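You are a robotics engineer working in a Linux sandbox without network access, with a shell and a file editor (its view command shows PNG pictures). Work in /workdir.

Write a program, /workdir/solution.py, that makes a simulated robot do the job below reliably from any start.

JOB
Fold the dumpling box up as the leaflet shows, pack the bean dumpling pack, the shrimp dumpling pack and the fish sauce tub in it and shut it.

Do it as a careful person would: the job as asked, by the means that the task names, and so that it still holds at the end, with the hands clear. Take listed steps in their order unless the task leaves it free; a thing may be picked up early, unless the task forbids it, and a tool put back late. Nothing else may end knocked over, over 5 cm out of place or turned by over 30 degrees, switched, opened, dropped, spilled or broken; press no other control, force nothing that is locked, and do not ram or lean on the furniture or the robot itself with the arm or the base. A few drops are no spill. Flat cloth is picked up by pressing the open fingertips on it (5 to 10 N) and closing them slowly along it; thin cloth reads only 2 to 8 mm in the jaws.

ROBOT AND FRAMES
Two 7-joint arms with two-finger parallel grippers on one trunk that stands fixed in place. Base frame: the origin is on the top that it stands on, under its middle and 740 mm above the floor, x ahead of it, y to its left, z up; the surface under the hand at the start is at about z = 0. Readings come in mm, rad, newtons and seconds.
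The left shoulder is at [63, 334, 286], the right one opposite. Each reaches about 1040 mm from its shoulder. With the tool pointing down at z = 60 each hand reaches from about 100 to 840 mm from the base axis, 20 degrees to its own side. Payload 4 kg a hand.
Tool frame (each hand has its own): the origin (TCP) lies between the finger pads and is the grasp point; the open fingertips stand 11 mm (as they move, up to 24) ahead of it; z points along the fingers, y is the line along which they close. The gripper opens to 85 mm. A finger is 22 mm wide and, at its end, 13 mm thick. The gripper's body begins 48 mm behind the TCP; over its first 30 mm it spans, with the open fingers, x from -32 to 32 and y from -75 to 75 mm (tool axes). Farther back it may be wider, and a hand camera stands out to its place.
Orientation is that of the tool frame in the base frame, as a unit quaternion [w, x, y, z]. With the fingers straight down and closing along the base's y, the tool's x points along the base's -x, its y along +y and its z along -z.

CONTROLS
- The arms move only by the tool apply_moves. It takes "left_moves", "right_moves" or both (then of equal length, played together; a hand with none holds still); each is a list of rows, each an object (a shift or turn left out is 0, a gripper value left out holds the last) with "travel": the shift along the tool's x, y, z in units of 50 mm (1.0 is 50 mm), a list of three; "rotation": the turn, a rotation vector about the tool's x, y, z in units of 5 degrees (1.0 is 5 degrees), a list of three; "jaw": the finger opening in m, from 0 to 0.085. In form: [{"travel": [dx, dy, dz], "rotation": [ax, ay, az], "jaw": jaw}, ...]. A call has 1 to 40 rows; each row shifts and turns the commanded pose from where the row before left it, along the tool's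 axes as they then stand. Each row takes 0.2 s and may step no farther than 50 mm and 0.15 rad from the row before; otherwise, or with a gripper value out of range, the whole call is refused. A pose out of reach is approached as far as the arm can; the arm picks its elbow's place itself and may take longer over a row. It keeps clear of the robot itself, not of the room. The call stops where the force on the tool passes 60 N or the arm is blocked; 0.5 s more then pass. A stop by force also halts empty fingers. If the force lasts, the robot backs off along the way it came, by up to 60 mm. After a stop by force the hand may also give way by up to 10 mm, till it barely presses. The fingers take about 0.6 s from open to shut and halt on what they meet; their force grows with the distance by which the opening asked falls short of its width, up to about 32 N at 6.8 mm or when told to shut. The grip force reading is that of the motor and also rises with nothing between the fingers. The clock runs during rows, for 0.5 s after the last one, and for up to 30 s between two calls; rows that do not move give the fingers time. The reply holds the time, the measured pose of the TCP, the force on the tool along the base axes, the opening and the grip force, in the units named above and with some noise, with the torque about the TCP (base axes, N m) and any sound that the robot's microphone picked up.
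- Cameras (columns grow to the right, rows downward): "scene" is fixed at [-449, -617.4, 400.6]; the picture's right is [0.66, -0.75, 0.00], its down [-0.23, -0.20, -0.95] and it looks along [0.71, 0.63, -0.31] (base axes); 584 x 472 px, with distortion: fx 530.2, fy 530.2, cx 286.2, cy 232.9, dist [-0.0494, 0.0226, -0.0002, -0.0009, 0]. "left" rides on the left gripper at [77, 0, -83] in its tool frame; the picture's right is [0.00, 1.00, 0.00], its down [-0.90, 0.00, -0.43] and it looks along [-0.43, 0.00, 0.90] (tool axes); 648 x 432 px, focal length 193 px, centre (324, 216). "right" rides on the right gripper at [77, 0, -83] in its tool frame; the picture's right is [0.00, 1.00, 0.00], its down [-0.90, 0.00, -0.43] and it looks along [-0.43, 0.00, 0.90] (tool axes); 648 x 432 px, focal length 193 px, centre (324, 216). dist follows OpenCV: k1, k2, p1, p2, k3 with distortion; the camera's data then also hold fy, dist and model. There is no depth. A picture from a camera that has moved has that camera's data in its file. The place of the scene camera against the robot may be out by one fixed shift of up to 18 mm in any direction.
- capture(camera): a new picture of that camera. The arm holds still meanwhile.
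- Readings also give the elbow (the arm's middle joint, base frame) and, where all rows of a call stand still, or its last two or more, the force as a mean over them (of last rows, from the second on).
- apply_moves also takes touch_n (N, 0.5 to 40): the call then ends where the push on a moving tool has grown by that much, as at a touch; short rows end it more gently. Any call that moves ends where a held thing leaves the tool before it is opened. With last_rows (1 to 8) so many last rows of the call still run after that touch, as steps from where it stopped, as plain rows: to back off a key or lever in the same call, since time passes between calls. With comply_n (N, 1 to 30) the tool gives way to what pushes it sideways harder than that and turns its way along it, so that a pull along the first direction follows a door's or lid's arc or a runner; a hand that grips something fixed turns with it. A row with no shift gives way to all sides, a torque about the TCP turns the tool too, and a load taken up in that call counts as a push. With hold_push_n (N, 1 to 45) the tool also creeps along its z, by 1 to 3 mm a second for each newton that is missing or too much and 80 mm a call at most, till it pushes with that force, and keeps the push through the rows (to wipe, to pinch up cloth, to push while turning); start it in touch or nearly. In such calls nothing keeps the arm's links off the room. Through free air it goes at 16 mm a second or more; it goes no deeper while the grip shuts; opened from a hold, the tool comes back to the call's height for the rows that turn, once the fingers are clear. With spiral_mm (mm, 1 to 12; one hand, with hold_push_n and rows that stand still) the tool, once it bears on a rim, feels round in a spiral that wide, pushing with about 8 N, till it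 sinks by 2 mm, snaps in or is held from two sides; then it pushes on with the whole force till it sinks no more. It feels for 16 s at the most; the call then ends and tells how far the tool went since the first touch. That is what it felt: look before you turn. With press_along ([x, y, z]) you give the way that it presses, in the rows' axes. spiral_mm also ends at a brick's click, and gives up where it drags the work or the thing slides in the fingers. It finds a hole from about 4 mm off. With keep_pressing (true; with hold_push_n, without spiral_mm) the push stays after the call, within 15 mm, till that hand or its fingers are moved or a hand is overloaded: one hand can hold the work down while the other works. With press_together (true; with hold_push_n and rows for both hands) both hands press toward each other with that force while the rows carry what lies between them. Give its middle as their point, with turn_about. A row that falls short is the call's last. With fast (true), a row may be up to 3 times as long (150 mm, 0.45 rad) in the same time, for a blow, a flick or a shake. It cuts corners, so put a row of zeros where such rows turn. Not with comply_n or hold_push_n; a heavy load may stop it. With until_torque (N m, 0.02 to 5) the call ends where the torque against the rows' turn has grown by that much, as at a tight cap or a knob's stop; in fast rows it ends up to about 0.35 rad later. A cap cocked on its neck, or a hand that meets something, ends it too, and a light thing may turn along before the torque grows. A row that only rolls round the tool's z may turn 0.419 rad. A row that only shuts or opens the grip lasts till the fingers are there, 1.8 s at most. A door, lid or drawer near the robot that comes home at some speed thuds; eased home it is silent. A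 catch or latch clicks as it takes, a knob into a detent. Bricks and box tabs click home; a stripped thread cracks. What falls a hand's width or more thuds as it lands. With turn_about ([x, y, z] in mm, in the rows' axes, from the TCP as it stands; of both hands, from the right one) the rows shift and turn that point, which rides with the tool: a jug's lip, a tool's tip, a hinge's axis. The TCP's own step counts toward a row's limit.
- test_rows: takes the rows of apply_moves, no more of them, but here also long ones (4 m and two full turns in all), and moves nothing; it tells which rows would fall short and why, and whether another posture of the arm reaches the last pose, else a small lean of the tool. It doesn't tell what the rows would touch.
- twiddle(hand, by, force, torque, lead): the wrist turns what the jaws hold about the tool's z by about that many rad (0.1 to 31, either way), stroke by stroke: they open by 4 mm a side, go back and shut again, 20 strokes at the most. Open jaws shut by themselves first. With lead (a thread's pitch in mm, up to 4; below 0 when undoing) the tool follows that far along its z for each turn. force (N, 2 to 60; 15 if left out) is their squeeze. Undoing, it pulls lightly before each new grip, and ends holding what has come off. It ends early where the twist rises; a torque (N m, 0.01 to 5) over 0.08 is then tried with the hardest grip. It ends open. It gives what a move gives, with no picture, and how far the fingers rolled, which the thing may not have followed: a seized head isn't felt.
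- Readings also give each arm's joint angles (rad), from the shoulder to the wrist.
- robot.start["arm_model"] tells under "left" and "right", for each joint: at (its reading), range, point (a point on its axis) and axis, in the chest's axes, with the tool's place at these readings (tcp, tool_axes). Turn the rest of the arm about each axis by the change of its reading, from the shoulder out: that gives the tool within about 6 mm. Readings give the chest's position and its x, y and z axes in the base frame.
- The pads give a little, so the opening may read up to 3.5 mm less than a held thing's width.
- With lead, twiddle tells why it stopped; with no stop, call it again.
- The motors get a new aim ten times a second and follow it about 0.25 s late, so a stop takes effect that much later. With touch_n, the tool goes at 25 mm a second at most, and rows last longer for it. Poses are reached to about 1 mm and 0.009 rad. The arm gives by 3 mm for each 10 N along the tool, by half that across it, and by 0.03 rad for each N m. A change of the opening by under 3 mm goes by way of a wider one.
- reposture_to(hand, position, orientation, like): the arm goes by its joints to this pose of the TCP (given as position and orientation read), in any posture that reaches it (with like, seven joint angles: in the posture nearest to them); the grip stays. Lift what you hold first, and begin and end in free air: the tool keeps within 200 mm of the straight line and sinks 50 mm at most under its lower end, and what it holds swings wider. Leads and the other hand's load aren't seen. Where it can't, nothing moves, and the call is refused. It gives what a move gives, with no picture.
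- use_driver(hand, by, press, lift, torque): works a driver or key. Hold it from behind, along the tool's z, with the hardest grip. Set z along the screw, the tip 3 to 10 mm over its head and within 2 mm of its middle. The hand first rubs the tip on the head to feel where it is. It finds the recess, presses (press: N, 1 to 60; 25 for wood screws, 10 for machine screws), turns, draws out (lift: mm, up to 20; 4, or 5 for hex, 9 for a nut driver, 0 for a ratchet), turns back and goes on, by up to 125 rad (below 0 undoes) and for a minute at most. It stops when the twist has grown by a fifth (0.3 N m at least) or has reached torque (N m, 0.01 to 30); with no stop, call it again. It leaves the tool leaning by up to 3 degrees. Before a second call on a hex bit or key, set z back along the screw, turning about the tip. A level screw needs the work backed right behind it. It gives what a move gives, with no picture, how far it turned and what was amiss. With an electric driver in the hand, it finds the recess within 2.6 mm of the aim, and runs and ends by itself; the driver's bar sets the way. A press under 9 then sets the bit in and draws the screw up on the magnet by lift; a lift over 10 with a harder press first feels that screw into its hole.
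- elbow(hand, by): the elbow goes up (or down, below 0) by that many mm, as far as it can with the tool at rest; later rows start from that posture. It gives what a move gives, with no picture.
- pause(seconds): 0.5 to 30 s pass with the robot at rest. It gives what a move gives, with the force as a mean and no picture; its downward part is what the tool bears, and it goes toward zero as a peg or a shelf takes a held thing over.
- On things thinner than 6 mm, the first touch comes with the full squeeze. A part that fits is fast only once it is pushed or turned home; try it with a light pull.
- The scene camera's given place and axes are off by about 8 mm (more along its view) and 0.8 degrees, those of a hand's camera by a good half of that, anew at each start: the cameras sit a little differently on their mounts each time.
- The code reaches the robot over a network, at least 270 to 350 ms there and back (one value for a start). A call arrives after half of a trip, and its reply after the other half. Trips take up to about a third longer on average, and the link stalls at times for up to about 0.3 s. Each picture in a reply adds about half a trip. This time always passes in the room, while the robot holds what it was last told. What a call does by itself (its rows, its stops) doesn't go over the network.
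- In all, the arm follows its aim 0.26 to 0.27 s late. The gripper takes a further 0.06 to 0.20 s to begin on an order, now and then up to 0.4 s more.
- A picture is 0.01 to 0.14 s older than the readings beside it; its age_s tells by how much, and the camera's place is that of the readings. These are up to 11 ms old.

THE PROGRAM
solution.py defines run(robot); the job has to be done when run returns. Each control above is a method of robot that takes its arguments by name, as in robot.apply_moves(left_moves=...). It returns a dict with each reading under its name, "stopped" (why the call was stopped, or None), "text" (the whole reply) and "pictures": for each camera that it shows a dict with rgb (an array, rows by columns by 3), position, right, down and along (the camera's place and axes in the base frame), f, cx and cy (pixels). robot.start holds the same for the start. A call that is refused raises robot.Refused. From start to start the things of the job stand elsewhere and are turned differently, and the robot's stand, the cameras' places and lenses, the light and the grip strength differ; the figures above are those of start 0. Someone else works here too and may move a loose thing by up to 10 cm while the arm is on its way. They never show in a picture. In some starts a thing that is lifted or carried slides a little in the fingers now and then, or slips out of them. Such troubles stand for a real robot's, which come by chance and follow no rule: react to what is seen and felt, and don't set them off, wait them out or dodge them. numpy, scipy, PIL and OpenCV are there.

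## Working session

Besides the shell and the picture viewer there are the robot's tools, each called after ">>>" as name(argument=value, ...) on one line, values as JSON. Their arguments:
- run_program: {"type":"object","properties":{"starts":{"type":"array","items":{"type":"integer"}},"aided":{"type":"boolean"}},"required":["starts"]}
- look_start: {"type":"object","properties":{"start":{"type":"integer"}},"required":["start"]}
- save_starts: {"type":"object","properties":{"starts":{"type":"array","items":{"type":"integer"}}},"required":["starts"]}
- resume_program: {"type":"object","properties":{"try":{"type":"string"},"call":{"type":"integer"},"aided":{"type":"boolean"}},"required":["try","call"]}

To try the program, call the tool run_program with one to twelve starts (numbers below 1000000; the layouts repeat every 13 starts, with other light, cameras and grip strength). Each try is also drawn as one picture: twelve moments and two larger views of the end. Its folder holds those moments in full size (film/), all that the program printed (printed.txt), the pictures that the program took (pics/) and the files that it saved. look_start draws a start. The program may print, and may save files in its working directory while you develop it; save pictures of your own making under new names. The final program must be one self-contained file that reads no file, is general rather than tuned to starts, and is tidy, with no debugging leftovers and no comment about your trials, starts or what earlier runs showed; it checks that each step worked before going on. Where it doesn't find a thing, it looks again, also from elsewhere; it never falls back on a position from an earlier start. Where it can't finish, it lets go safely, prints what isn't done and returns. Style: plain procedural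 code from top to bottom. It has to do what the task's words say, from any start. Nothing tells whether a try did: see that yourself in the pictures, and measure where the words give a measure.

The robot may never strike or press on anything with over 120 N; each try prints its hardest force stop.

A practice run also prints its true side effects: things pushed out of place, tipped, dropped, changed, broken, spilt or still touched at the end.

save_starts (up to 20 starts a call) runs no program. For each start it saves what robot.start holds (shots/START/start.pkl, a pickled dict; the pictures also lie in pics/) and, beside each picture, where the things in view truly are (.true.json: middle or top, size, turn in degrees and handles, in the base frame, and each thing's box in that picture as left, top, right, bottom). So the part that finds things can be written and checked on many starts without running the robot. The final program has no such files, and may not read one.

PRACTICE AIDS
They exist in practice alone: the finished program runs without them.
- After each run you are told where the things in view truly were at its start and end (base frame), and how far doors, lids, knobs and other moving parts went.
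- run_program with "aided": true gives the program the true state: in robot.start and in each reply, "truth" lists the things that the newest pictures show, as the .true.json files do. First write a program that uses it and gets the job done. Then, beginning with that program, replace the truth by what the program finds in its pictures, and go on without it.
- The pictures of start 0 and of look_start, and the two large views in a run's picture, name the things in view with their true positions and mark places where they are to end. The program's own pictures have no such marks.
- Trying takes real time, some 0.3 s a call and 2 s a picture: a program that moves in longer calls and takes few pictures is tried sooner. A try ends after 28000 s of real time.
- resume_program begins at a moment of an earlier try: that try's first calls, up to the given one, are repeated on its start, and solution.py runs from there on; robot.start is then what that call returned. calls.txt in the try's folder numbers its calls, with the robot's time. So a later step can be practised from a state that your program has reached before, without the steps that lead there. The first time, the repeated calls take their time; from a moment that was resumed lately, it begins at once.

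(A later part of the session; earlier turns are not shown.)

```bash
cd /workdir; mkdir -p dev; cat > dev/lib0.py <<'E'
import numpy as np, cv2, pickle
from scipy.spatial.transform import Rotation as Rot
np.set_printoptions(precision=1, suppress=True, linewidth=170)
S = {}
def rot(axis, deg):
    a = np.array(axis, float); return Rot.from_rotvec(a/np.linalg.norm(a)*np.radians(deg)).as_matrix()
DOWN = np.diag([-1.0, 1.0, -1.0])
def pose_of(r, h):
    q = r[h+'_orientation']
    return np.array(r[h+'_position'], float), Rot.from_quat([q[1], q[2], q[3], q[0]]).as_matrix()
def init(robot):
    S['robot'] = robot; S['r'] = robot.start; S['n'] = 0
def pose(h): return pose_of(S['r'], h)
def rows_to(p, R, p2, R2, n, jaw=None):
    rows = []
    w = Rot.from_matrix(R.T@R2).as_rotvec()/n
    for i in range(n):
        Ri = R@Rot.from_rotvec(w*i).as_matrix()
        row = {'travel': list(map(float, Ri.T@(p2-p)/n/50)), 'rotation': list(map(float, np.degrees(w)/5))}
        if jaw is not None: row['jaw'] = jaw/1000
        rows.append(row)
    return rows
def go(h, p2, R2=None, jaw=None, step=40, **kw):
    p, R = pose(h); p2 = np.array(p2, float)
    if R2 is None: R2 = R
    n = int(max(1, np.ceil(np.linalg.norm(p2-p)/step), np.ceil(Rot.from_matrix(R.T@R2).magnitude()/0.14)))
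    rows = rows_to(p, R, p2, R2, n, jaw)
    for i in range(0, n, 40):
        r = S['robot'].apply_moves(**{h+'_moves': rows[i:i+40]}, **kw); S['r'] = r
    pp, RR = pose(h)
    print('go', h, p2, '->', pp, 'ang %.1f' % np.degrees(Rot.from_matrix(RR.T@R2).magnitude()), 'F', r[h+'_wrist_force'], 'gap', r[h+'_finger_gap'], r['stopped'], 't', r['clock'], r[h+'_joint angles'])
    return r
def snap(cam, name):
    r = S['robot'].capture(camera=cam); S['r'] = r
    pickle.dump(r, open(name+'.pkl', 'wb'))
    return r
E
cat dev/lib0.py > solution.py; cat >> solution.py <<'E'
def run(robot):
    init(robot)
    r = go('right', [230,-200,300], rot([0,1,0],-25)@DOWN)
    print(r['text']); print(r.keys(), r['pictures'].keys())
    snap('right','a')
    go('right', [290,-120,250], rot([0,1,0],-25)@DOWN); snap('right','b')
    go('right', [290,-230,250], rot([0,1,0],-25)@DOWN); snap('right','c')
    go('right', [290,-320,250], rot([0,1,0],-25)@DOWN); snap('right','d')
    go('right', [280,-140,170], rot([0,1,0],-25)@DOWN); snap('right','e')
    go('right', [280,-230,170], rot([0,1,0],-25)@DOWN); snap('right','f')
    go('right', [300,-300,330], DOWN)
    go('left', [250,160,250], DOWN); snap('left','g')
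    go('left', [200,160,200], DOWN); snap('left','h')
    go('left', [180,160,120], DOWN); snap('left','i')
    go('left', [330,160,100], DOWN); snap('left','j')
    go('left', [180,40,60], DOWN); snap('left','k')
    r=snap('scene','l'); print(r['text'])
E
```

```text
(no output)
```

>>> run_program(starts=[0], aided=true)

```text
start 0: the program crashed; ended at 2 s after 2 calls; force stops 0; side effects: none; picture: runs/002_start0/film.png
truly, at the start (base frame, mm): dumpling box middle [168.0, 161.0, 1.0], turned -90.0 degrees; bean dumpling pack middle [183.0, -280.0, 9.0], turned 75.0 degrees; dumpling box inside top [172.0, 161.0, 2.0], turned -90.0 degrees; shrimp dumpling pack middle [122.0, -185.0, 9.0], turned 179.0 degrees; fish sauce tub middle [15.0, -201.0, 9.0], turned -102.0 degrees; dumpling box right lid wing middle [342.0, 58.0, 1.0], turned to 0.0 degrees (shut 90.0, open 0.0); leaflet middle [394.0, -228.0, 133.0], turned -89.0 degrees; dumpling box right back ear middle [254.0, 54.0, 1.0], turned to 0.0 degrees (shut 90.0, open 0.0); dumpling box lid middle [341.0, 161.0, 1.0], turned to -0.0 degrees (shut 90.0, open 0.0); dumpling box tuck flap middle [425.0, 162.0, 1.0], turned to -0.0 degrees (shut 90.0, open 0.0); dumpling box back wall middle [255.0, 161.0, 1.0], turned to -0.0 degrees (shut 90.0, open 0.0); dumpling box right outer wall middle [168.0, 41.0, 1.0], turned to -0.0 degrees (shut 90.0, open 0.0); dumpling box right wall top middle [168.0, 4.0, 1.0], turned to 0.0 degrees (shut 90.0, open 0.0); dumpling box right inner wall middle [168.0, -31.0, 1.0], turned to 0.0 degrees (shut 90.0, open 0.0); dumpling box left lid wing middle [342.0, 264.0, 1.0], turned to 0.0 degrees (shut 90.0, open 0.0); dumpling box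 left back ear middle [253.0, 268.0, 1.0], turned to 0.0 degrees (shut 90.0, open 0.0)
truly, at the end (base frame, mm): dumpling box middle [168.0, 161.0, 1.0], turned -90.0 degrees; bean dumpling pack middle [183.0, -280.0, 9.0], turned 75.0 degrees; dumpling box inside top [172.0, 161.0, 2.0], turned -90.0 degrees; shrimp dumpling pack middle [122.0, -185.0, 9.0], turned 179.0 degrees; fish sauce tub middle [15.0, -201.0, 9.0], turned -102.0 degrees; dumpling box right lid wing middle [342.0, 58.0, 1.0], turned to 0.0 degrees (shut 90.0, open 0.0); leaflet middle [394.0, -228.0, 133.0], turned -89.0 degrees; dumpling box right back ear middle [254.0, 54.0, 1.0], turned to 0.0 degrees (shut 90.0, open 0.0); dumpling box lid middle [341.0, 161.0, 1.0], turned to -0.0 degrees (shut 90.0, open 0.0); dumpling box tuck flap middle [425.0, 162.0, 1.0], turned to -0.0 degrees (shut 90.0, open 0.0); dumpling box back wall middle [255.0, 161.0, 1.0], turned to -0.0 degrees (shut 90.0, open 0.0); dumpling box right outer wall middle [168.0, 41.0, 1.0], turned to -0.0 degrees (shut 90.0, open 0.0); dumpling box right wall top middle [168.0, 4.0, 1.0], turned to 0.0 degrees (shut 90.0, open 0.0); dumpling box right inner wall middle [168.0, -31.0, 1.0], turned to 0.0 degrees (shut 90.0, open 0.0); dumpling box left lid wing middle [342.0, 264.0, 1.0], turned to 0.0 degrees (shut 90.0, open 0.0); dumpling box left back ear middle [253.0, 268.0, 1.0], turned to 0.0 degrees (shut 90.0, open 0.0)
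truly, parts that move: dumpling box right lid wing turns from 90 (shut) to 0 (open) degrees: 0 at the start, 0 to 0 on the way, 0 at the end; dumpling box right back ear turns from 90 (shut) to 0 (open) degrees: 0 at the start, 0 to 0 on the way, 0 at the end; dumpling box lid turns from 90 (shut) to 0 (open) degrees: -0 at the start, -0 to -0 on the way, -0 at the end; dumpling box tuck flap turns from 90 (shut) to 0 (open) degrees: -0 at the start, -0 to -0 on the way, -0 at the end; dumpling box back wall turns from 90 (shut) to 0 (open) degrees: -0 at the start, -0 to -0 on the way, -0 at the end; dumpling box right outer wall turns from 90 (shut) to 0 (open) degrees: -0 at the start, -0 to -0 on the way, -0 at the end; dumpling box right wall top turns from 90 (shut) to 0 (open) degrees: 0 at the start, 0 to 0 on the way, 0 at the end; dumpling box right inner wall turns from 90 (shut) to 0 (open) degrees: 0 at the start, 0 to 0 on the way, 0 at the end
go right [ 230. -200.  300.] -> [ 230.1 -199.5  298.2] ang 0.1 F [0.0, 0.1, 0.5] gap 85.6 None t 1.9 [1.663, -0.421, 0.22, 2.281, 0.552, 1.269, 1.513]
clock: 1.9
left_position: [374.0, 40.1, 254.2]
left_orientation: [0.0, 0.0, 1.0, 0.0]
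left_wrist_force: [0.0, 0.7, 0.9]
left_wrist_torque: [0.0, -0.01, 0.0]
left_finger_gap: 85.2
left_grasp_force: 0.0
left_joint angles: [0.627, 0.339, -0.161, 1.625, 0.058, 1.182, 2.344]
left_elbow: [176.1, 253.6, 684.0]
right_position: [230.1, -199.5, 298.2]
right_orientation: [0.217, 0.0, 0.976, -0.001]
right_wrist_force: [0.0, 0.1, 0.5]
right_wrist_torque: [-0.01, -0.05, -0.02]
right_finger_gap: 85.6
right_grasp_force: 0.1
right_joint angles: [1.663, -0.421, 0.22, 2.281, 0.552, 1.269, 1.513]
right_elbow: [80.1, -499.2, 671.5]
right joints allow a turn about the tool's z of: [6.283, -2.269]
chest position: [-0.1, -0.2, 285.6]
chest axes: [[1.0, 0.0, 0.0], [0.0, 1.0, 0.0], [0.0, 0.0, 1.0]]
dict_keys(['stopped', 'text', 'clock', 'left_position', 'left_orientation', 'left_wrist_force', 'left_wrist_torque', 'left_finger_gap', 'left_grasp_force', 'left_joint angles', 'left_elbow', 'right_position', 'right_orientation', 'right_wrist_force', 'right_wrist_torque', 'right_finger_gap', 'right_grasp_force', 'right_joint angles', 'right_elbow', "right joints allow a turn about the tool's z of", 'chest position', 'chest axes', 'truth', 'pictures']) dict_keys([])
Traceback (most recent call last):
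  File "solution.py", line 42, in run
    go('right', [290,-120,250], rot([0,1,0],-25)@DOWN); snap('right','b')
    ~~^^^^^^^^^^^^^^^^^^^^^^^^^^^^^^^^^^^^^^^^^^^^^^^^
  File "solution.py", line 24, in go
    p, R = pose(h); p2 = np.array(p2, float)
           ~~~~^^^
  File "solution.py", line 13, in pose
    def pose(h): return pose_of(S['r'], h)
                        ~~~~~~~^^^^^^^^^^^
  File "solution.py", line 9, in pose_of
    q = r[h+'_orientation']
        ~^^^^^^^^^^^^^^^^^^
KeyError: 'right_orientation'
```

```bash
cd /workdir; sed -i "s/r = S\['robot'\].capture(camera=cam); S\['r'\] = r/r = S['robot'].capture(camera=cam)/" dev/lib0.py solution.py; python3 -c "
import pickle; r=pickle.load(open('runs/002_start0/a.pkl','rb')); print(r.keys(), r['text'])"; ls -R runs/002_start0; cat runs/002_start0/calls.txt
```

```text
dict_keys(['stopped', 'text', 'taken', 'truth', 'pictures']) taken
runs/002_start0:
a.pkl
calls.txt
film
film.png
pics
printed.txt
solution.py

runs/002_start0/film:
00_0s.png
01_0s.png
02_0s.png
03_0s.png
04_0s.png
05_0s.png
06_2s.png
07_2s.png
08_2s.png
09_2s.png
10_2s.png
11_2s.png

runs/002_start0/pics:
000_left.json
000_left.png
000_right.json
000_right.png
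000_scene.json
000_scene.png
002_right.json
002_right.png
1 1.9 s apply_moves
2 2.2 s capture
```

>>> run_program(starts=[0], aided=true)

```text
start 0: the program ran to its end; ended at 32 s after 24 calls; force stops 0; side effects: none; picture: runs/003_start0/film.png
truly, at the start (base frame, mm): dumpling box middle [168.0, 161.0, 1.0], turned -90.0 degrees; bean dumpling pack middle [183.0, -280.0, 9.0], turned 75.0 degrees; dumpling box inside top [172.0, 161.0, 2.0], turned -90.0 degrees; shrimp dumpling pack middle [122.0, -185.0, 9.0], turned 179.0 degrees; fish sauce tub middle [15.0, -201.0, 9.0], turned -102.0 degrees; dumpling box right lid wing middle [342.0, 58.0, 1.0], turned to 0.0 degrees (shut 90.0, open 0.0); leaflet middle [394.0, -228.0, 133.0], turned -89.0 degrees; dumpling box right back ear middle [254.0, 54.0, 1.0], turned to 0.0 degrees (shut 90.0, open 0.0); dumpling box lid middle [341.0, 161.0, 1.0], turned to -0.0 degrees (shut 90.0, open 0.0); dumpling box tuck flap middle [425.0, 162.0, 1.0], turned to -0.0 degrees (shut 90.0, open 0.0); dumpling box back wall middle [255.0, 161.0, 1.0], turned to -0.0 degrees (shut 90.0, open 0.0); dumpling box right outer wall middle [168.0, 41.0, 1.0], turned to -0.0 degrees (shut 90.0, open 0.0); dumpling box right wall top middle [168.0, 4.0, 1.0], turned to 0.0 degrees (shut 90.0, open 0.0); dumpling box right inner wall middle [168.0, -31.0, 1.0], turned to 0.0 degrees (shut 90.0, open 0.0); dumpling box left lid wing middle [342.0, 264.0, 1.0], turned to 0.0 degrees (shut 90.0, open 0.0); dumpling box left back ear middle [253.0, 268.0, 1.0], turned to 0.0 degrees (shut 90.0, open 0.0)
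truly, at the end (base frame, mm): dumpling box middle [168.0, 161.0, 1.0], turned -90.0 degrees; bean dumpling pack middle [183.0, -280.0, 9.0], turned 75.0 degrees; dumpling box inside top [172.0, 161.0, 2.0], turned -90.0 degrees; shrimp dumpling pack middle [122.0, -185.0, 9.0], turned 179.0 degrees; fish sauce tub middle [15.0, -201.0, 9.0], turned -102.0 degrees; dumpling box right outer wall middle [168.0, 41.0, 1.0], turned to -0.0 degrees (shut 90.0, open 0.0); dumpling box right wall top middle [168.0, 4.0, 1.0], turned to 0.0 degrees (shut 90.0, open 0.0); dumpling box right inner wall middle [168.0, -31.0, 1.0], turned to 0.0 degrees (shut 90.0, open 0.0); dumpling box right back ear middle [254.0, 54.0, 1.0], turned to 0.0 degrees (shut 90.0, open 0.0); dumpling box right front ear middle [82.0, 53.0, 1.0], turned to -0.0 degrees (shut 90.0, open 0.0); dumpling box back wall middle [255.0, 161.0, 1.0], turned to -0.0 degrees (shut 90.0, open 0.0); dumpling box front wall middle [80.0, 160.0, 1.0], turned to 0.0 degrees (shut 90.0, open 0.0); dumpling box right lid wing middle [342.0, 58.0, 1.0], turned to 0.0 degrees (shut 90.0, open 0.0); dumpling box lid middle [341.0, 161.0, 1.0], turned to -0.0 degrees (shut 90.0, open 0.0); dumpling box left outer wall middle [167.0, 281.0, 1.0], turned to -0.0 degrees (shut 90.0, open 0.0); dumpling box left back ear middle [253.0, 268.0, 1.0], turned to 0.0 degrees (shut 90.0, open 0.0)
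truly, parts that move: dumpling box right lid wing turns from 90 (shut) to 0 (open) degrees: 0 at the start, 0 to 0 on the way, 0 at the end; dumpling box right back ear turns from 90 (shut) to 0 (open) degrees: 0 at the start, 0 to 0 on the way, 0 at the end; dumpling box lid turns from 90 (shut) to 0 (open) degrees: -0 at the start, -0 to -0 on the way, -0 at the end; dumpling box tuck flap turns from 90 (shut) to 0 (open) degrees: -0 at the start, -0 to -0 on the way, -0 at the end; dumpling box back wall turns from 90 (shut) to 0 (open) degrees: -0 at the start, -0 to -0 on the way, -0 at the end; dumpling box right outer wall turns from 90 (shut) to 0 (open) degrees: -0 at the start, -0 to -0 on the way, -0 at the end; dumpling box right wall top turns from 90 (shut) to 0 (open) degrees: 0 at the start, 0 to 0 on the way, 0 at the end; dumpling box right inner wall turns from 90 (shut) to 0 (open) degrees: 0 at the start, 0 to 0 on the way, 0 at the end
 0.1, 0.5]
right_wrist_torque: [0.0, -0.04, -0.02]
right_finger_gap: 85.6
right_grasp_force: 0.1
right_joint angles: [1.662, -0.422, 0.22, 2.281, 0.55, 1.265, 1.52]
right_elbow: [80.1, -500.2, 670.5]
right joints allow a turn about the tool's z of: [6.283, -2.269]
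chest position: [-0.1, -0.2, 285.6]
chest axes: [[1.0, 0.0, 0.0], [0.0, 1.0, 0.0], [0.0, 0.0, 1.0]]
dict_keys(['stopped', 'text', 'clock', 'left_position', 'left_orientation', 'left_wrist_force', 'left_wrist_torque', 'left_finger_gap', 'left_grasp_force', 'left_joint angles', 'left_elbow', 'right_position', 'right_orientation', 'right_wrist_force', 'right_wrist_torque', 'right_finger_gap', 'right_grasp_force', 'right_joint angles', 'right_elbow', "right joints allow a turn about the tool's z of", 'chest position', 'chest axes', 'truth', 'pictures']) dict_keys([])
go right [ 290. -120.  250.] -> [ 292.1 -122.3  254.9] ang 0.2 F [0.6, 0.5, 0.0] gap 85.6 None t 3.8 [1.613, -0.099, 0.459, 2.231, 0.576, 0.902, 1.649]
go right [ 290. -230.  250.] -> [ 289.2 -229.5  249. ] ang 0.3 F [0.7, 0.3, 0.0] gap 85.6 None t 5.8 [1.555, -0.405, 0.485, 2.423, 0.702, 0.981, 1.682]
go right [ 290. -320.  250.] -> [ 290.6 -318.5  247.9] ang 0.2 F [0.1, 0.3, -0.9] gap 85.6 None t 7.9 [1.466, -0.698, 0.532, 2.482, 0.778, 1.145, 1.85]
go right [ 280. -140.  170.] -> [ 278.5 -141.9  167.1] ang 0.3 F [-0.4, -0.7, 0.1] gap 85.6 None t 11.5 [1.26, 0.065, 0.138, 2.468, 0.791, 0.555, 1.349]
go right [ 280. -230.  170.] -> [ 278.4 -190.   170.3] ang 0.3 F [0.0, 0.0, -0.7] gap 85.6 None t 17.4 [-0.529, 0.195, -1.655, 2.534, 1.031, 0.698, 1.194]
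go right [ 300. -300.  330.] -> [ 298.7 -300.2  329.8] ang 0.4 F [-0.5, 1.2, -0.1] gap 85.6 None t 20.2 [-1.079, 0.763, -2.178, 1.908, 0.604, 1.7, 1.974]
go left [250. 160. 250.] -> [250.1 157.  248.5] ang 0.2 F [1.1, 0.6, -0.5] gap 85.2 None t 22.2 [0.545, -0.045, -0.182, 2.107, -0.009, 1.079, 2.421]
go left [200. 160. 200.] -> [202.1 160.3 201.6] ang 0.2 F [-0.1, 0.5, -0.2] gap 85.2 None t 24.0 [0.599, -0.056, -0.257, 2.292, -0.016, 0.904, 2.297]
go left [180. 160. 120.] -> [177.8 162.  118.9] ang 0.1 F [-0.3, 0.3, 0.7] gap 85.2 None t 26.0 [0.675, 0.141, -0.309, 2.499, 0.089, 0.51, 2.082]
go left [330. 160. 100.] -> [331.5 158.9  98.2] ang 0.4 F [0.1, 0.4, -0.9] gap 85.2 None t 28.3 [0.407, 0.396, -0.188, 2.203, 0.127, 0.557, 2.456]
go left [180.  40.  60.] -> [175.   43.   62.4] ang 0.2 F [-0.5, -0.4, -0.7] gap 85.2 None t 30.6 [1.107, 0.469, -0.105, 2.276, 0.126, 0.403, 1.824]
taken
```

```bash
cd /workdir; ls runs/003_start0/pics; cat > dev/rect.py <<'E'
import numpy as np, cv2, pickle
def proj(p, X):
    d = X - p['position']; z = d@p['along']
    return np.stack([p['cx']+p['f']*(d@p['right'])/z, p['cy']+p['f']*(d@p['down'])/z], -1)
def rectify(p, o, ex, ey, w, h, s=2):
    u, v = np.meshgrid(np.arange(int(w*s))/s, np.arange(int(h*s))/s)
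    X = np.array(o,float)+u[...,None]*np.array(ex,float)+v[...,None]*np.array(ey,float)
    m = proj(p, X).astype(np.float32)
    return cv2.remap(p['rgb'][...,::-1], m[...,0], m[...,1], cv2.INTER_CUBIC)
def load(f):
    r = pickle.load(open(f,'rb')); return list(r['pictures'].values())[0]
E
python3 - <<'E'
import sys; sys.path.insert(0,'/workdir/dev')
from rect import *
ims=[load(f'/workdir/runs/003_start0/{n}.pkl')['rgb'][...,::-1] for n in 'abcdef']
cv2.imwrite('/workdir/tmp/a.png',np.vstack([np.hstack(ims[:3]),np.hstack(ims[3:])]))
E
```

```text
000_left.json
000_left.png
000_right.json
000_right.png
000_scene.json
000_scene.png
002_right.json
002_right.png
004_right.json
004_right.png
007_right.json
007_right.png
009_right.json
009_right.png
012_right.json
012_right.png
015_right.json
015_right.png
018_left.json
018_left.png
021_left.json
021_left.png
023_left.json
023_left.png
026_left.json
026_left.png
028_left.json
028_left.png
029_scene.json
029_scene.png
```

View /workdir/tmp/a.png

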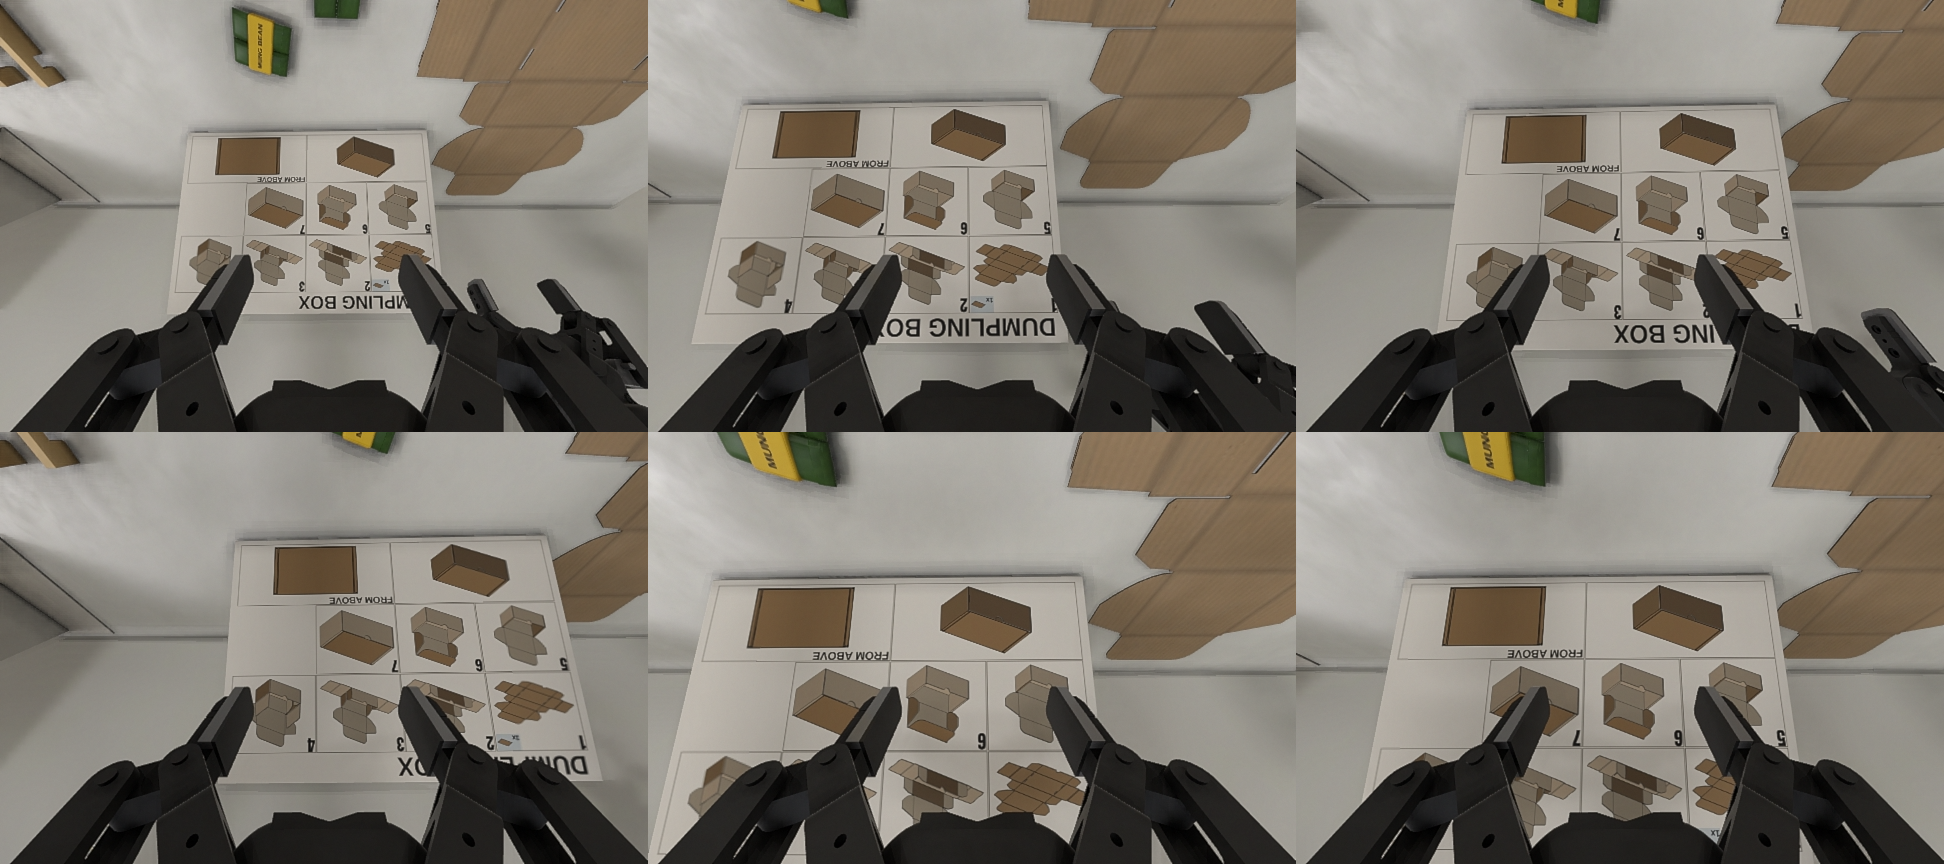

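```bash
cd /workdir; python3 - <<'E'
import sys; sys.path.insert(0,'/workdir/dev')
from rect import *
def crop(n,x,y,w,h,s):
    im=load(f'/workdir/runs/003_start0/{n}.pkl')['rgb'][...,::-1]
    c=im[max(0,y-h//2):y+h//2,x-w//2:x+w//2]
    return cv2.resize(c[::-1,::-1],(480,400),interpolation=cv2.INTER_CUBIC)
ims=[crop('d',530,272,96,80,1),crop('e',285,350,108,90,1),crop('d',362,275,96,80,1),crop('b',108,275,96,80,1),
crop('f',427,272,108,90,1),crop('f',337,272,108,90,1),crop('d',357,205,96,80,1),crop('f',200,185,132,110,1)]
cv2.imwrite('/workdir/tmp/a.png',np.vstack([np.hstack(ims[:4]),np.hstack(ims[4:])]))
ims=[load(f'/workdir/runs/003_start0/{n}.pkl')['rgb'][...,::-1] for n in 'ghijk']
ims.append(cv2.resize(load(f'/workdir/runs/003_start0/l.pkl')['rgb'][...,::-1],(648,432)))
cv2.imwrite('/workdir/tmp/b.png',np.vstack([np.hstack(ims[:3]),np.hstack(ims[3:])]))
E
```

```text
(no output)
```

View /workdir/tmp/a.png

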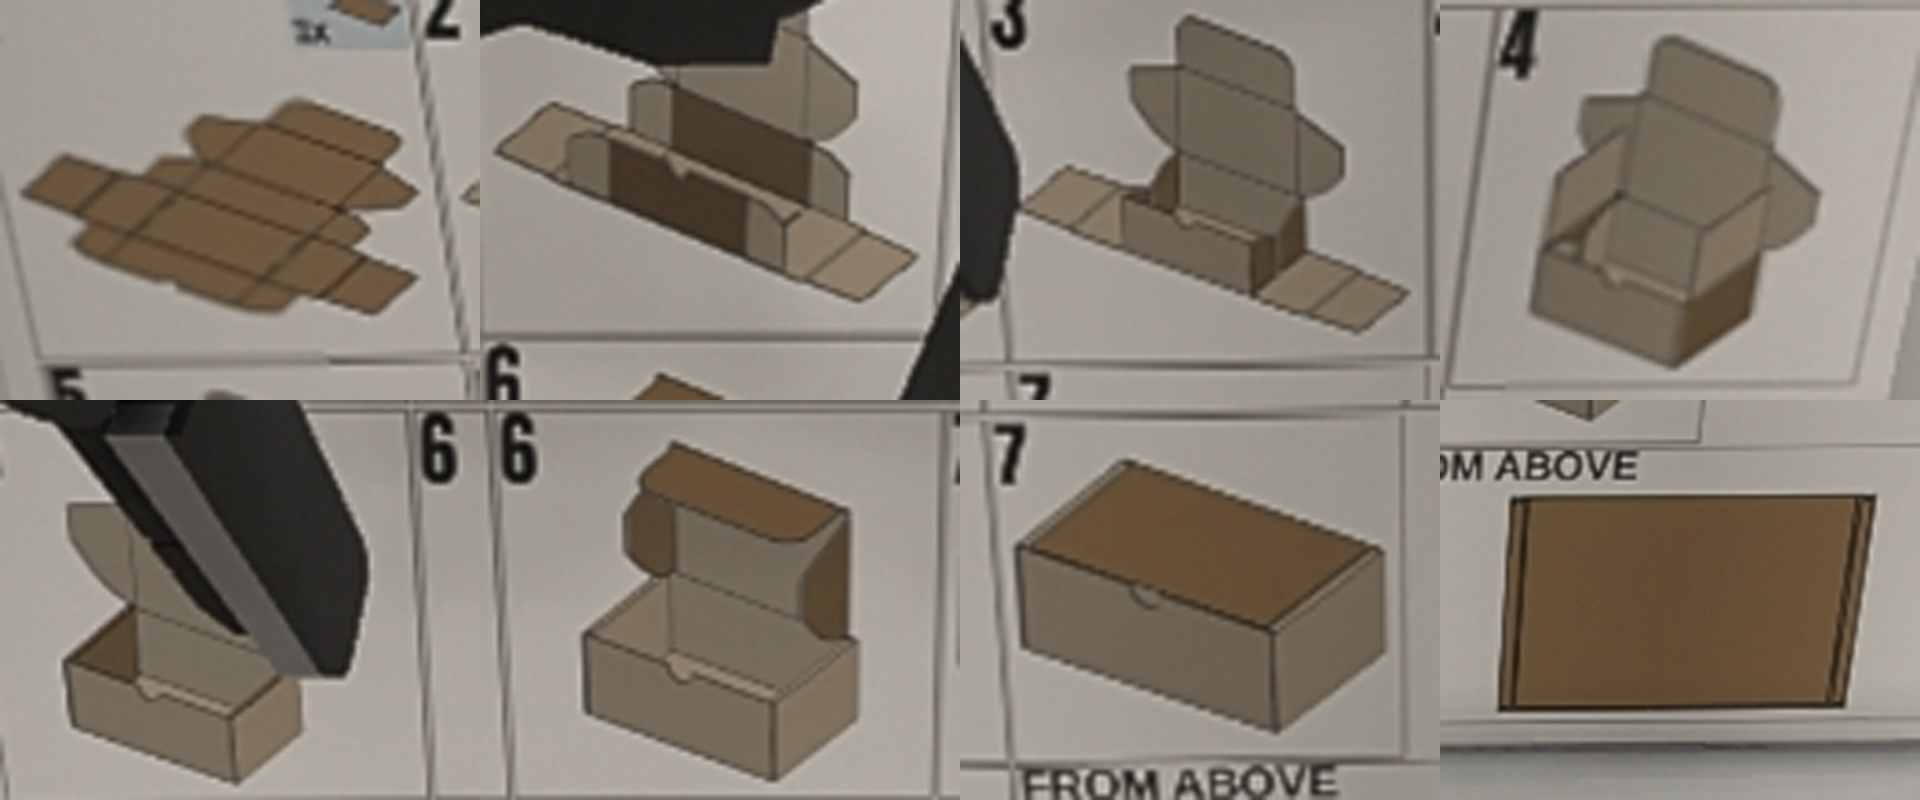

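View /workdir/tmp/b.png

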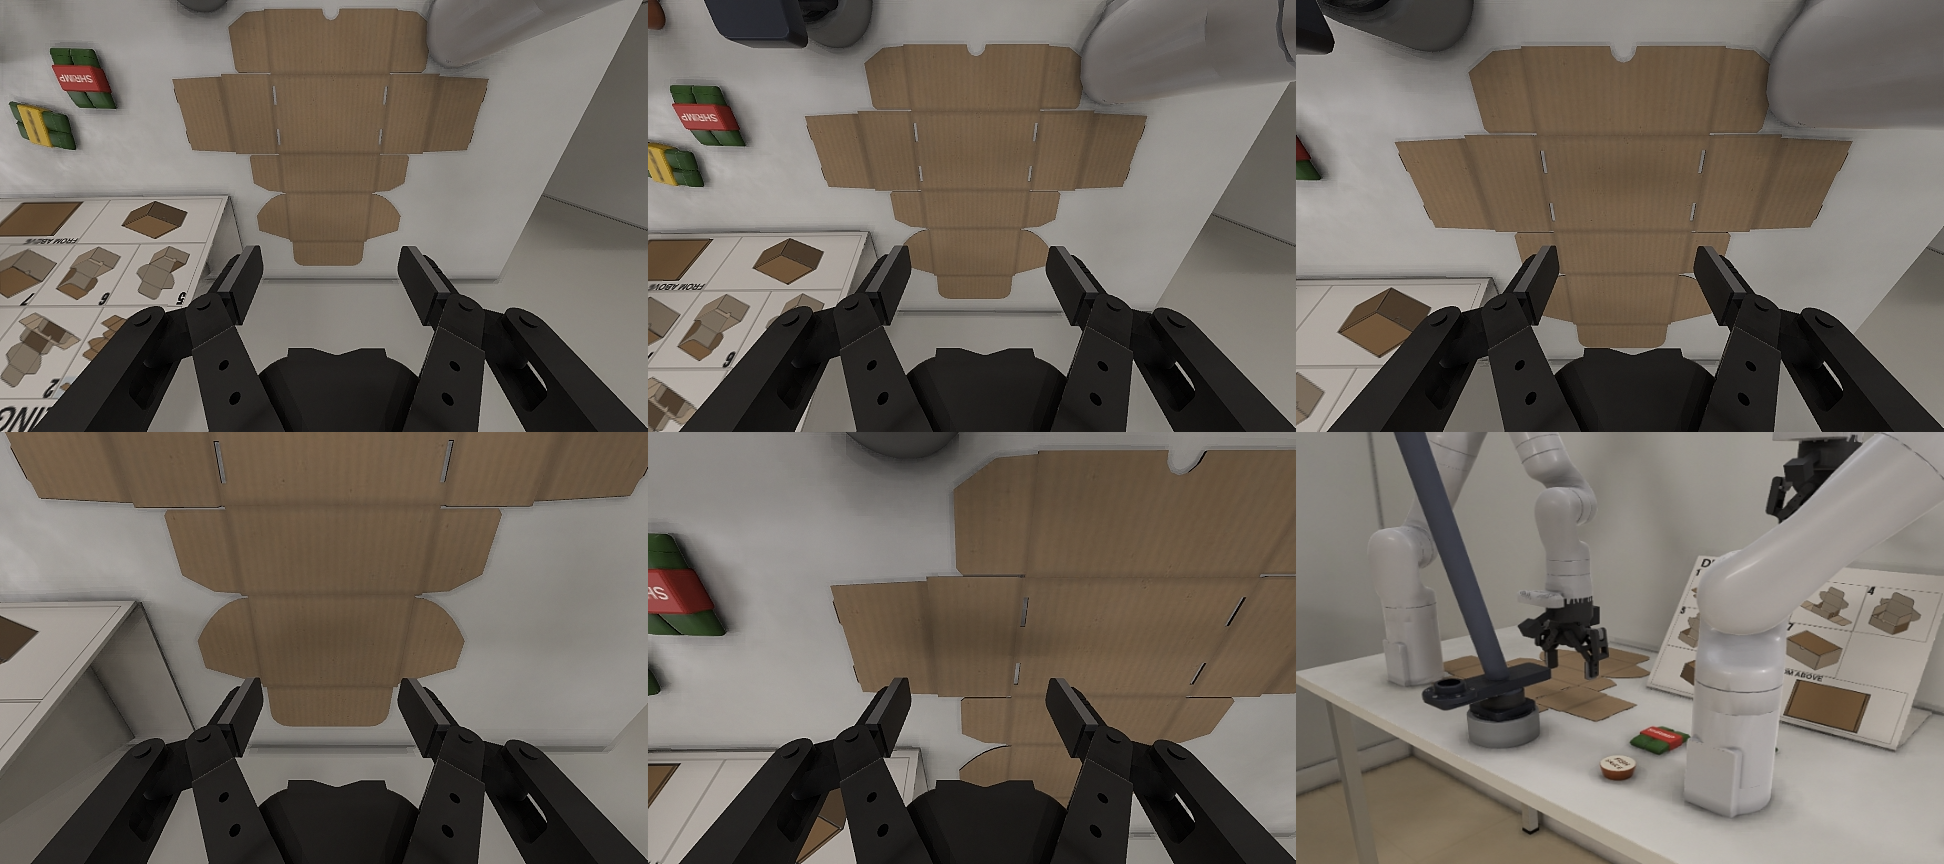

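```bash
cd /workdir; python3 - <<'E'
import sys,json; sys.path.insert(0,'/workdir/dev')
from rect import *
T={}
for n in 'abcdefghijkl':
    r=pickle.load(open(f'/workdir/runs/003_start0/{n}.pkl','rb'))
    for t in r['truth']: T[t['name']]=t
for n,t in T.items(): print({k:v for k,v in t.items() if k not in('box','shut_open','moves','now')})
p=load('/workdir/runs/003_start0/h.pkl')
s=3
im=rectify(p,[480,400,1.5],[0,-1,0],[-1,0,0],480,460,s)
for k in range(0,480,20):
    cv2.line(im,(k*s,0),(k*s,10),(0,0,255)); cv2.putText(im,str(400-k),(k*s,22),0,0.4,(0,0,255))
    cv2.line(im,(0,k*s),(10,k*s),(0,0,255)); cv2.putText(im,str(480-k),(12,k*s+4),0,0.4,(0,0,255))
cv2.imwrite('tmp/a.png',im)
E
```

```text
{'name': 'dumpling box', 'centre': [168.0, 161.0, 1.0], 'size': [171.0, 107.0, 2.0], 'yaw': -90.0, 'tilt': 0, 'foot_top_z': [0.0, 2.0]}
{'name': 'bean dumpling pack', 'centre': [183.0, -280.0, 9.0], 'size': [70.0, 54.0, 18.0], 'yaw': 75.0, 'tilt': 0, 'foot_top_z': [0.0, 18.0]}
{'name': 'dumpling box inside', 'top': [172.0, 161.0, 2.0], 'size': [132.0, 81.0], 'yaw': -90.0}
{'name': 'shrimp dumpling pack', 'centre': [122.0, -185.0, 9.0], 'size': [70.0, 54.0, 18.0], 'yaw': 179.0, 'tilt': 0, 'foot_top_z': [0.0, 18.0]}
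{'name': 'fish sauce tub', 'centre': [15.0, -201.0, 9.0], 'size': [44.0, 44.0, 18.0], 'yaw': -102.0, 'tilt': 0, 'foot_top_z': [0.0, 18.0]}
{'name': 'dumpling box right lid wing', 'centre': [342.0, 58.0, 1.0], 'handles': [[352.0, 32.0, 1.0]], 'axis': [-1.0, 0.0, 0.0], 'pivot': [341.0, 84.0, 1.0]}
{'name': 'leaflet', 'centre': [394.0, -228.0, 133.0], 'size': [420.0, 193.0, 265.0], 'yaw': -89.0, 'tilt': 0, 'foot_top_z': [0.0, 265.0]}
{'name': 'dumpling box right back ear', 'centre': [254.0, 54.0, 1.0], 'handles': [[250.0, 36.0, 1.0]], 'axis': [-1.0, 0.0, 0.0], 'pivot': [256.0, 78.0, 1.0]}
{'name': 'dumpling box lid', 'centre': [341.0, 161.0, 1.0], 'axis': [0.0, -1.0, 0.0], 'pivot': [289.0, 161.0, 1.0]}
{'name': 'dumpling box tuck flap', 'centre': [425.0, 162.0, 1.0], 'handles': [[448.0, 162.0, 1.0]], 'axis': [0.0, -1.0, 0.0], 'pivot': [394.0, 162.0, 1.0]}
{'name': 'dumpling box back wall', 'centre': [255.0, 161.0, 1.0], 'axis': [0.0, -1.0, 0.0], 'pivot': [221.0, 161.0, 1.0]}
{'name': 'dumpling box right outer wall', 'centre': [168.0, 41.0, 1.0], 'axis': [-1.0, 0.0, 0.0], 'pivot': [168.0, 75.0, 1.0]}
{'name': 'dumpling box right wall top', 'centre': [168.0, 4.0, 1.0], 'axis': [-1.0, 0.0, 0.0], 'pivot': [168.0, 7.0, 1.0]}
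{'name': 'dumpling box right inner wall', 'centre': [168.0, -31.0, 1.0], 'handles': [[168.0, -57.0, 1.0]], 'axis': [-1.0, 0.0, 0.0], 'pivot': [168.0, 2.0, 1.0]}
{'name': 'dumpling box left lid wing', 'centre': [342.0, 264.0, 1.0], 'handles': [[351.0, 291.0, 1.0]], 'axis': [1.0, 0.0, 0.0], 'pivot': [340.0, 239.0, 1.0]}
{'name': 'dumpling box left back ear', 'centre': [253.0, 268.0, 1.0], 'handles': [[249.0, 286.0, 1.0]], 'axis': [1.0, 0.0, 0.0], 'pivot': [255.0, 244.0, 1.0]}
{'name': 'dumpling box right front ear', 'centre': [82.0, 53.0, 1.0], 'handles': [[86.0, 35.0, 1.0]], 'axis': [-1.0, 0.0, 0.0], 'pivot': [80.0, 77.0, 1.0]}
{'name': 'dumpling box left outer wall', 'centre': [167.0, 281.0, 1.0], 'axis': [1.0, 0.0, 0.0], 'pivot': [167.0, 246.0, 1.0]}
{'name': 'dumpling box front wall', 'centre': [80.0, 160.0, 1.0], 'axis': [0.0, 1.0, 0.0], 'pivot': [114.0, 160.0, 1.0]}
{'name': 'dumpling box left wall top', 'centre': [167.0, 317.0, 1.0], 'axis': [1.0, 0.0, 0.0], 'pivot': [167.0, 314.0, 1.0]}
{'name': 'dumpling box left front ear', 'centre': [81.0, 267.0, 1.0], 'handles': [[85.0, 285.0, 1.0]], 'axis': [1.0, 0.0, 0.0], 'pivot': [79.0, 244.0, 1.0]}
```

View /workdir/tmp/a.png

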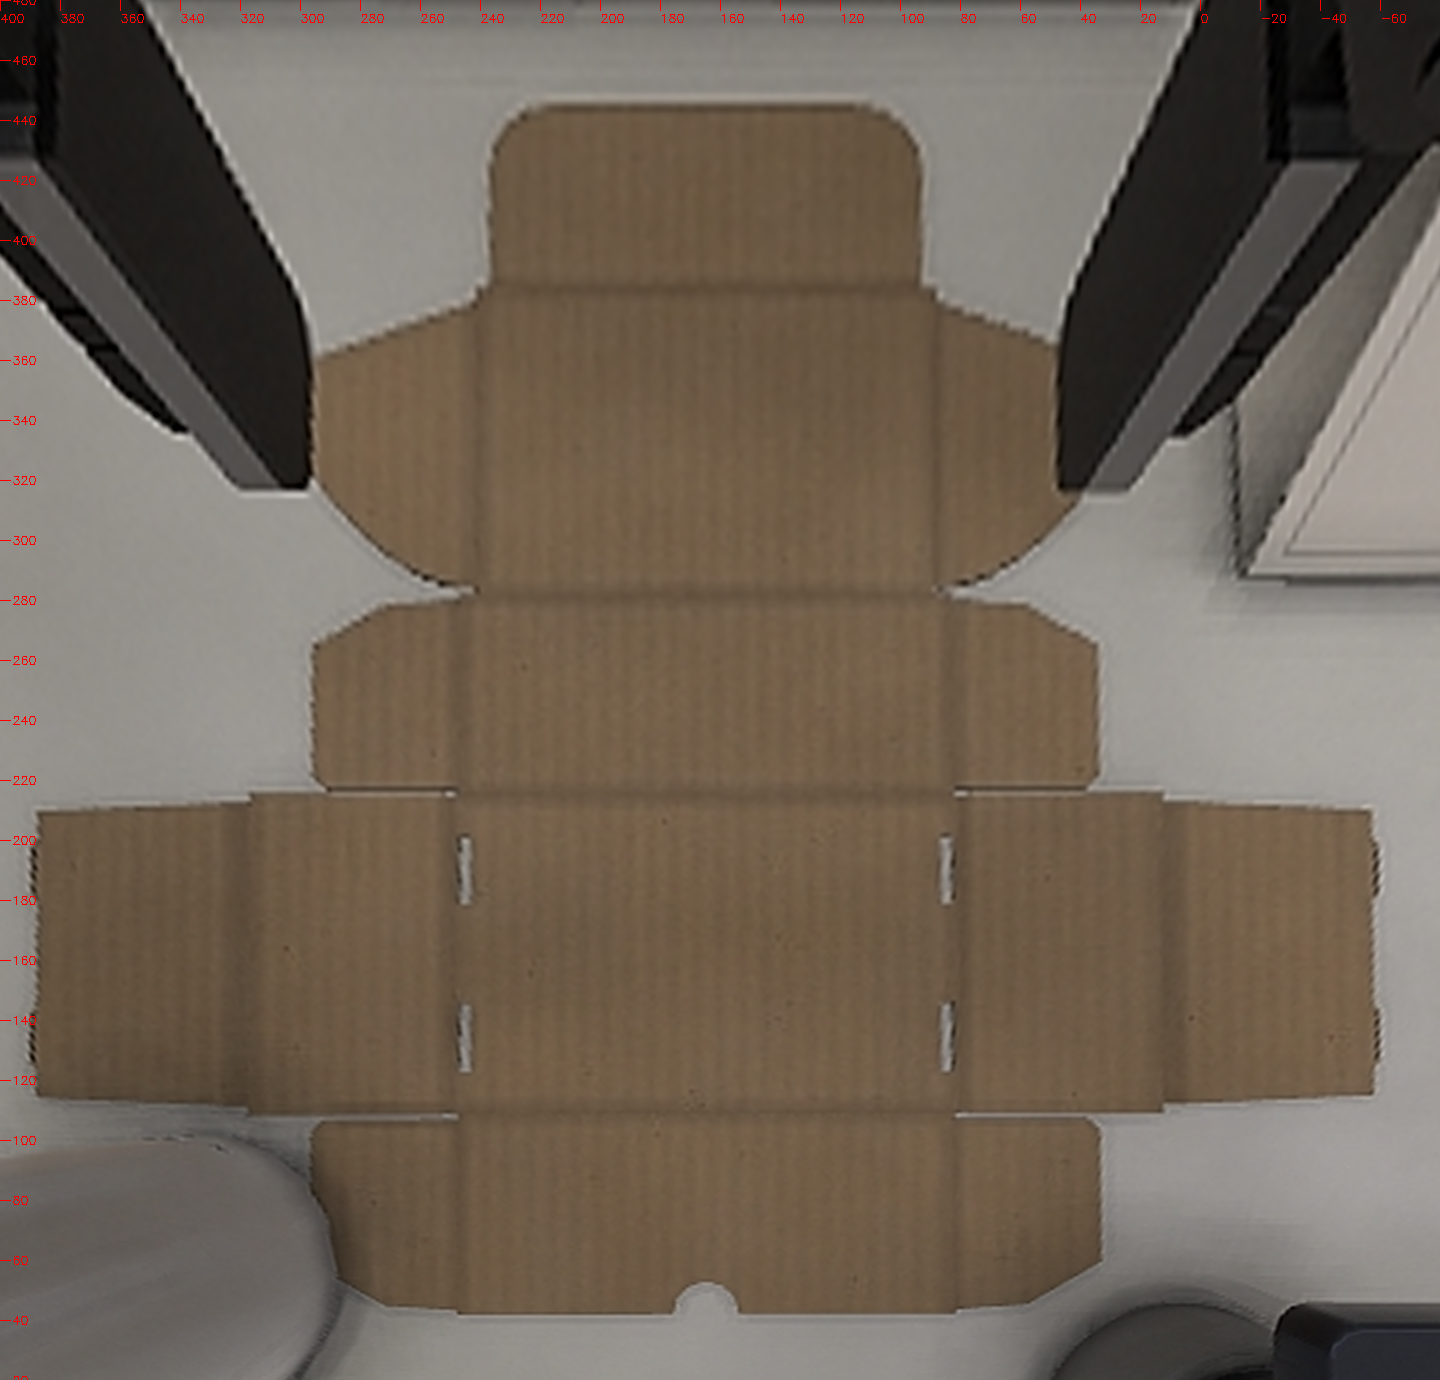

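```bash
cd /workdir; pip list 2>/dev/null | head -30; which gcc g++ cc; cat > dev/lib0.py <<'E'
import numpy as np, cv2, pickle
from scipy.spatial.transform import Rotation as Rot
np.set_printoptions(precision=1, suppress=True, linewidth=170)
S = {}
def rot(axis, deg):
    a = np.array(axis, float); return Rot.from_rotvec(a/np.linalg.norm(a)*np.radians(deg)).as_matrix()
RX=lambda d: rot([1,0,0],d)
RY=lambda d: rot([0,1,0],d)
RZ=lambda d: rot([0,0,1],d)
DOWN = np.diag([-1.0, 1.0, -1.0])
def pose_of(r, h):
    q = r[h+'_orientation']
    return np.array(r[h+'_position'], float), Rot.from_quat([q[1], q[2], q[3], q[0]]).as_matrix()
def init(robot):
    S['robot'] = robot; S['r'] = robot.start; S['n'] = 0
    if 'left_position' not in robot.start: S['r'] = robot.pause(seconds=0.5)
def pose(h): return pose_of(S['r'], h)
def rows_to(p, R, p2, R2, n, jaw=None):
    rows = []
    w = Rot.from_matrix(R.T@R2).as_rotvec()/n
    for i in range(n):
        Ri = R@Rot.from_rotvec(w*i).as_matrix()
        row = {'travel': list(map(float, Ri.T@(p2-p)/n/50)), 'rotation': list(map(float, np.degrees(w)/5))}
        if jaw is not None: row['jaw'] = jaw/1000
        rows.append(row)
    return rows
def show(h, tag=''):
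    r=S['r']; pp, RR = pose(h)
    print(tag, h[0], pp, 'F', r[h+'_wrist_force'], 'gap', r[h+'_finger_gap'], r['stopped'], 't', r['clock'], [l for l in r['text'].split('\n') if not l.startswith(('left','right','chest','clock'))])
def path(h, wps, jaw=None, step=40, settle=1, quiet=False, **kw):
    p, R = pose(h); rows=[]
    for p2,R2 in wps:
        p2 = np.array(p2, float)
        if R2 is None: R2 = R
        n = int(max(1, np.ceil(np.linalg.norm(p2-p)/step), np.ceil(Rot.from_matrix(R.T@R2).magnitude()/0.14)))
        rows += rows_to(p, R, p2, R2, n, jaw); p,R=p2,R2
    rows += [{}]*settle
    for i in range(0, len(rows), 40):
        r = S['robot'].apply_moves(**{h+'_moves': rows[i:i+40]}, **kw); S['r'] = r
        if r['stopped']: break
    if not quiet: show(h, 'go %s'%p2)
    return r
def go(h, p2, R2=None, **kw): return path(h, [(p2,R2)], **kw)
def snap(cam, name=None):
    r = S['robot'].capture(camera=cam)
    if name: pickle.dump((r,S['r']), open(name+'.pkl', 'wb'))
    if 'truth' in r:
        print('   ', {t['name'][13:] : t['now'] for t in r['truth'] if abs(t.get('now',0))>0.5}, [(t['centre'],t['yaw'],t['tilt']) for t in r['truth'] if t['name']=='dumpling box'])
    return r
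E
sed -i "s/r = pickle.load(open(f,'rb')); return/r = pickle.load(open(f,'rb'))\n    if isinstance(r,tuple): r=r[0]\n    return/" dev/rect.py
cat dev/lib0.py > solution.py; cat >> solution.py <<'E'
def run(robot):
    init(robot)
    go('left',[300,160,200],DOWN,settle=0)
    for i in range(2):
        S['r']=robot.apply_moves(left_moves=[{}]); show('left')
    # side views of the right gripper from the left camera
    go('right',[200,-100,200],DOWN)
    RL=RZ(-90)@RY(-60)@DOWN
    print(robot.test_rows(left_moves=rows_to(*pose('left'),np.array([200,20,250]),RL,20))['text'])
    go('left',[300,160,120],RZ(-90)@RY(-30)@DOWN)
    go('right',[300,30,70],RZ(90)@DOWN)
    snap('left','a')
    go('right',[300,30,70],RZ(90)@DOWN,jaw=0,settle=4)
    snap('left','b')
    go('left',[300,220,200],RZ(0)@DOWN,jaw=0)
    go('right',[168,-40,70],DOWN,jaw=85)
    go('left',[200,120,40],RZ(0)@DOWN,jaw=0)
    go('left',[200,120,15],step=3,touch_n=3)
    go('left',pose('left')[0],settle=6,hold_push_n=12,keep_pressing=True)
    go('right',[168,-28,25],DOWN)
    go('right',[168,-28,5],DOWN,step=2,touch_n=2)
    p=pose('right')[0]
    go('right',p+[0,0,0.3]); 
    go('right',p+[0,10,0.3],step=1,touch_n=4); snap('right','c')
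    p=pose('right')[0]
    go('right',p+[0,0.5,5],step=1); snap('right','d')
    go('right',p+[0,2,15],step=2); snap('right','e')
    go('right',p+[0,8,30],step=2); snap('right','f'); snap('scene','g'); show('left')
E
```

```text
which: no gcc in (/usr/local/sbin:/usr/local/bin:/usr/sbin:/usr/bin:/sbin:/bin)
which: no g++ in (/usr/local/sbin:/usr/local/bin:/usr/sbin:/usr/bin:/sbin:/bin)
which: no cc in (/usr/local/sbin:/usr/local/bin:/usr/sbin:/usr/bin:/sbin:/bin)
```

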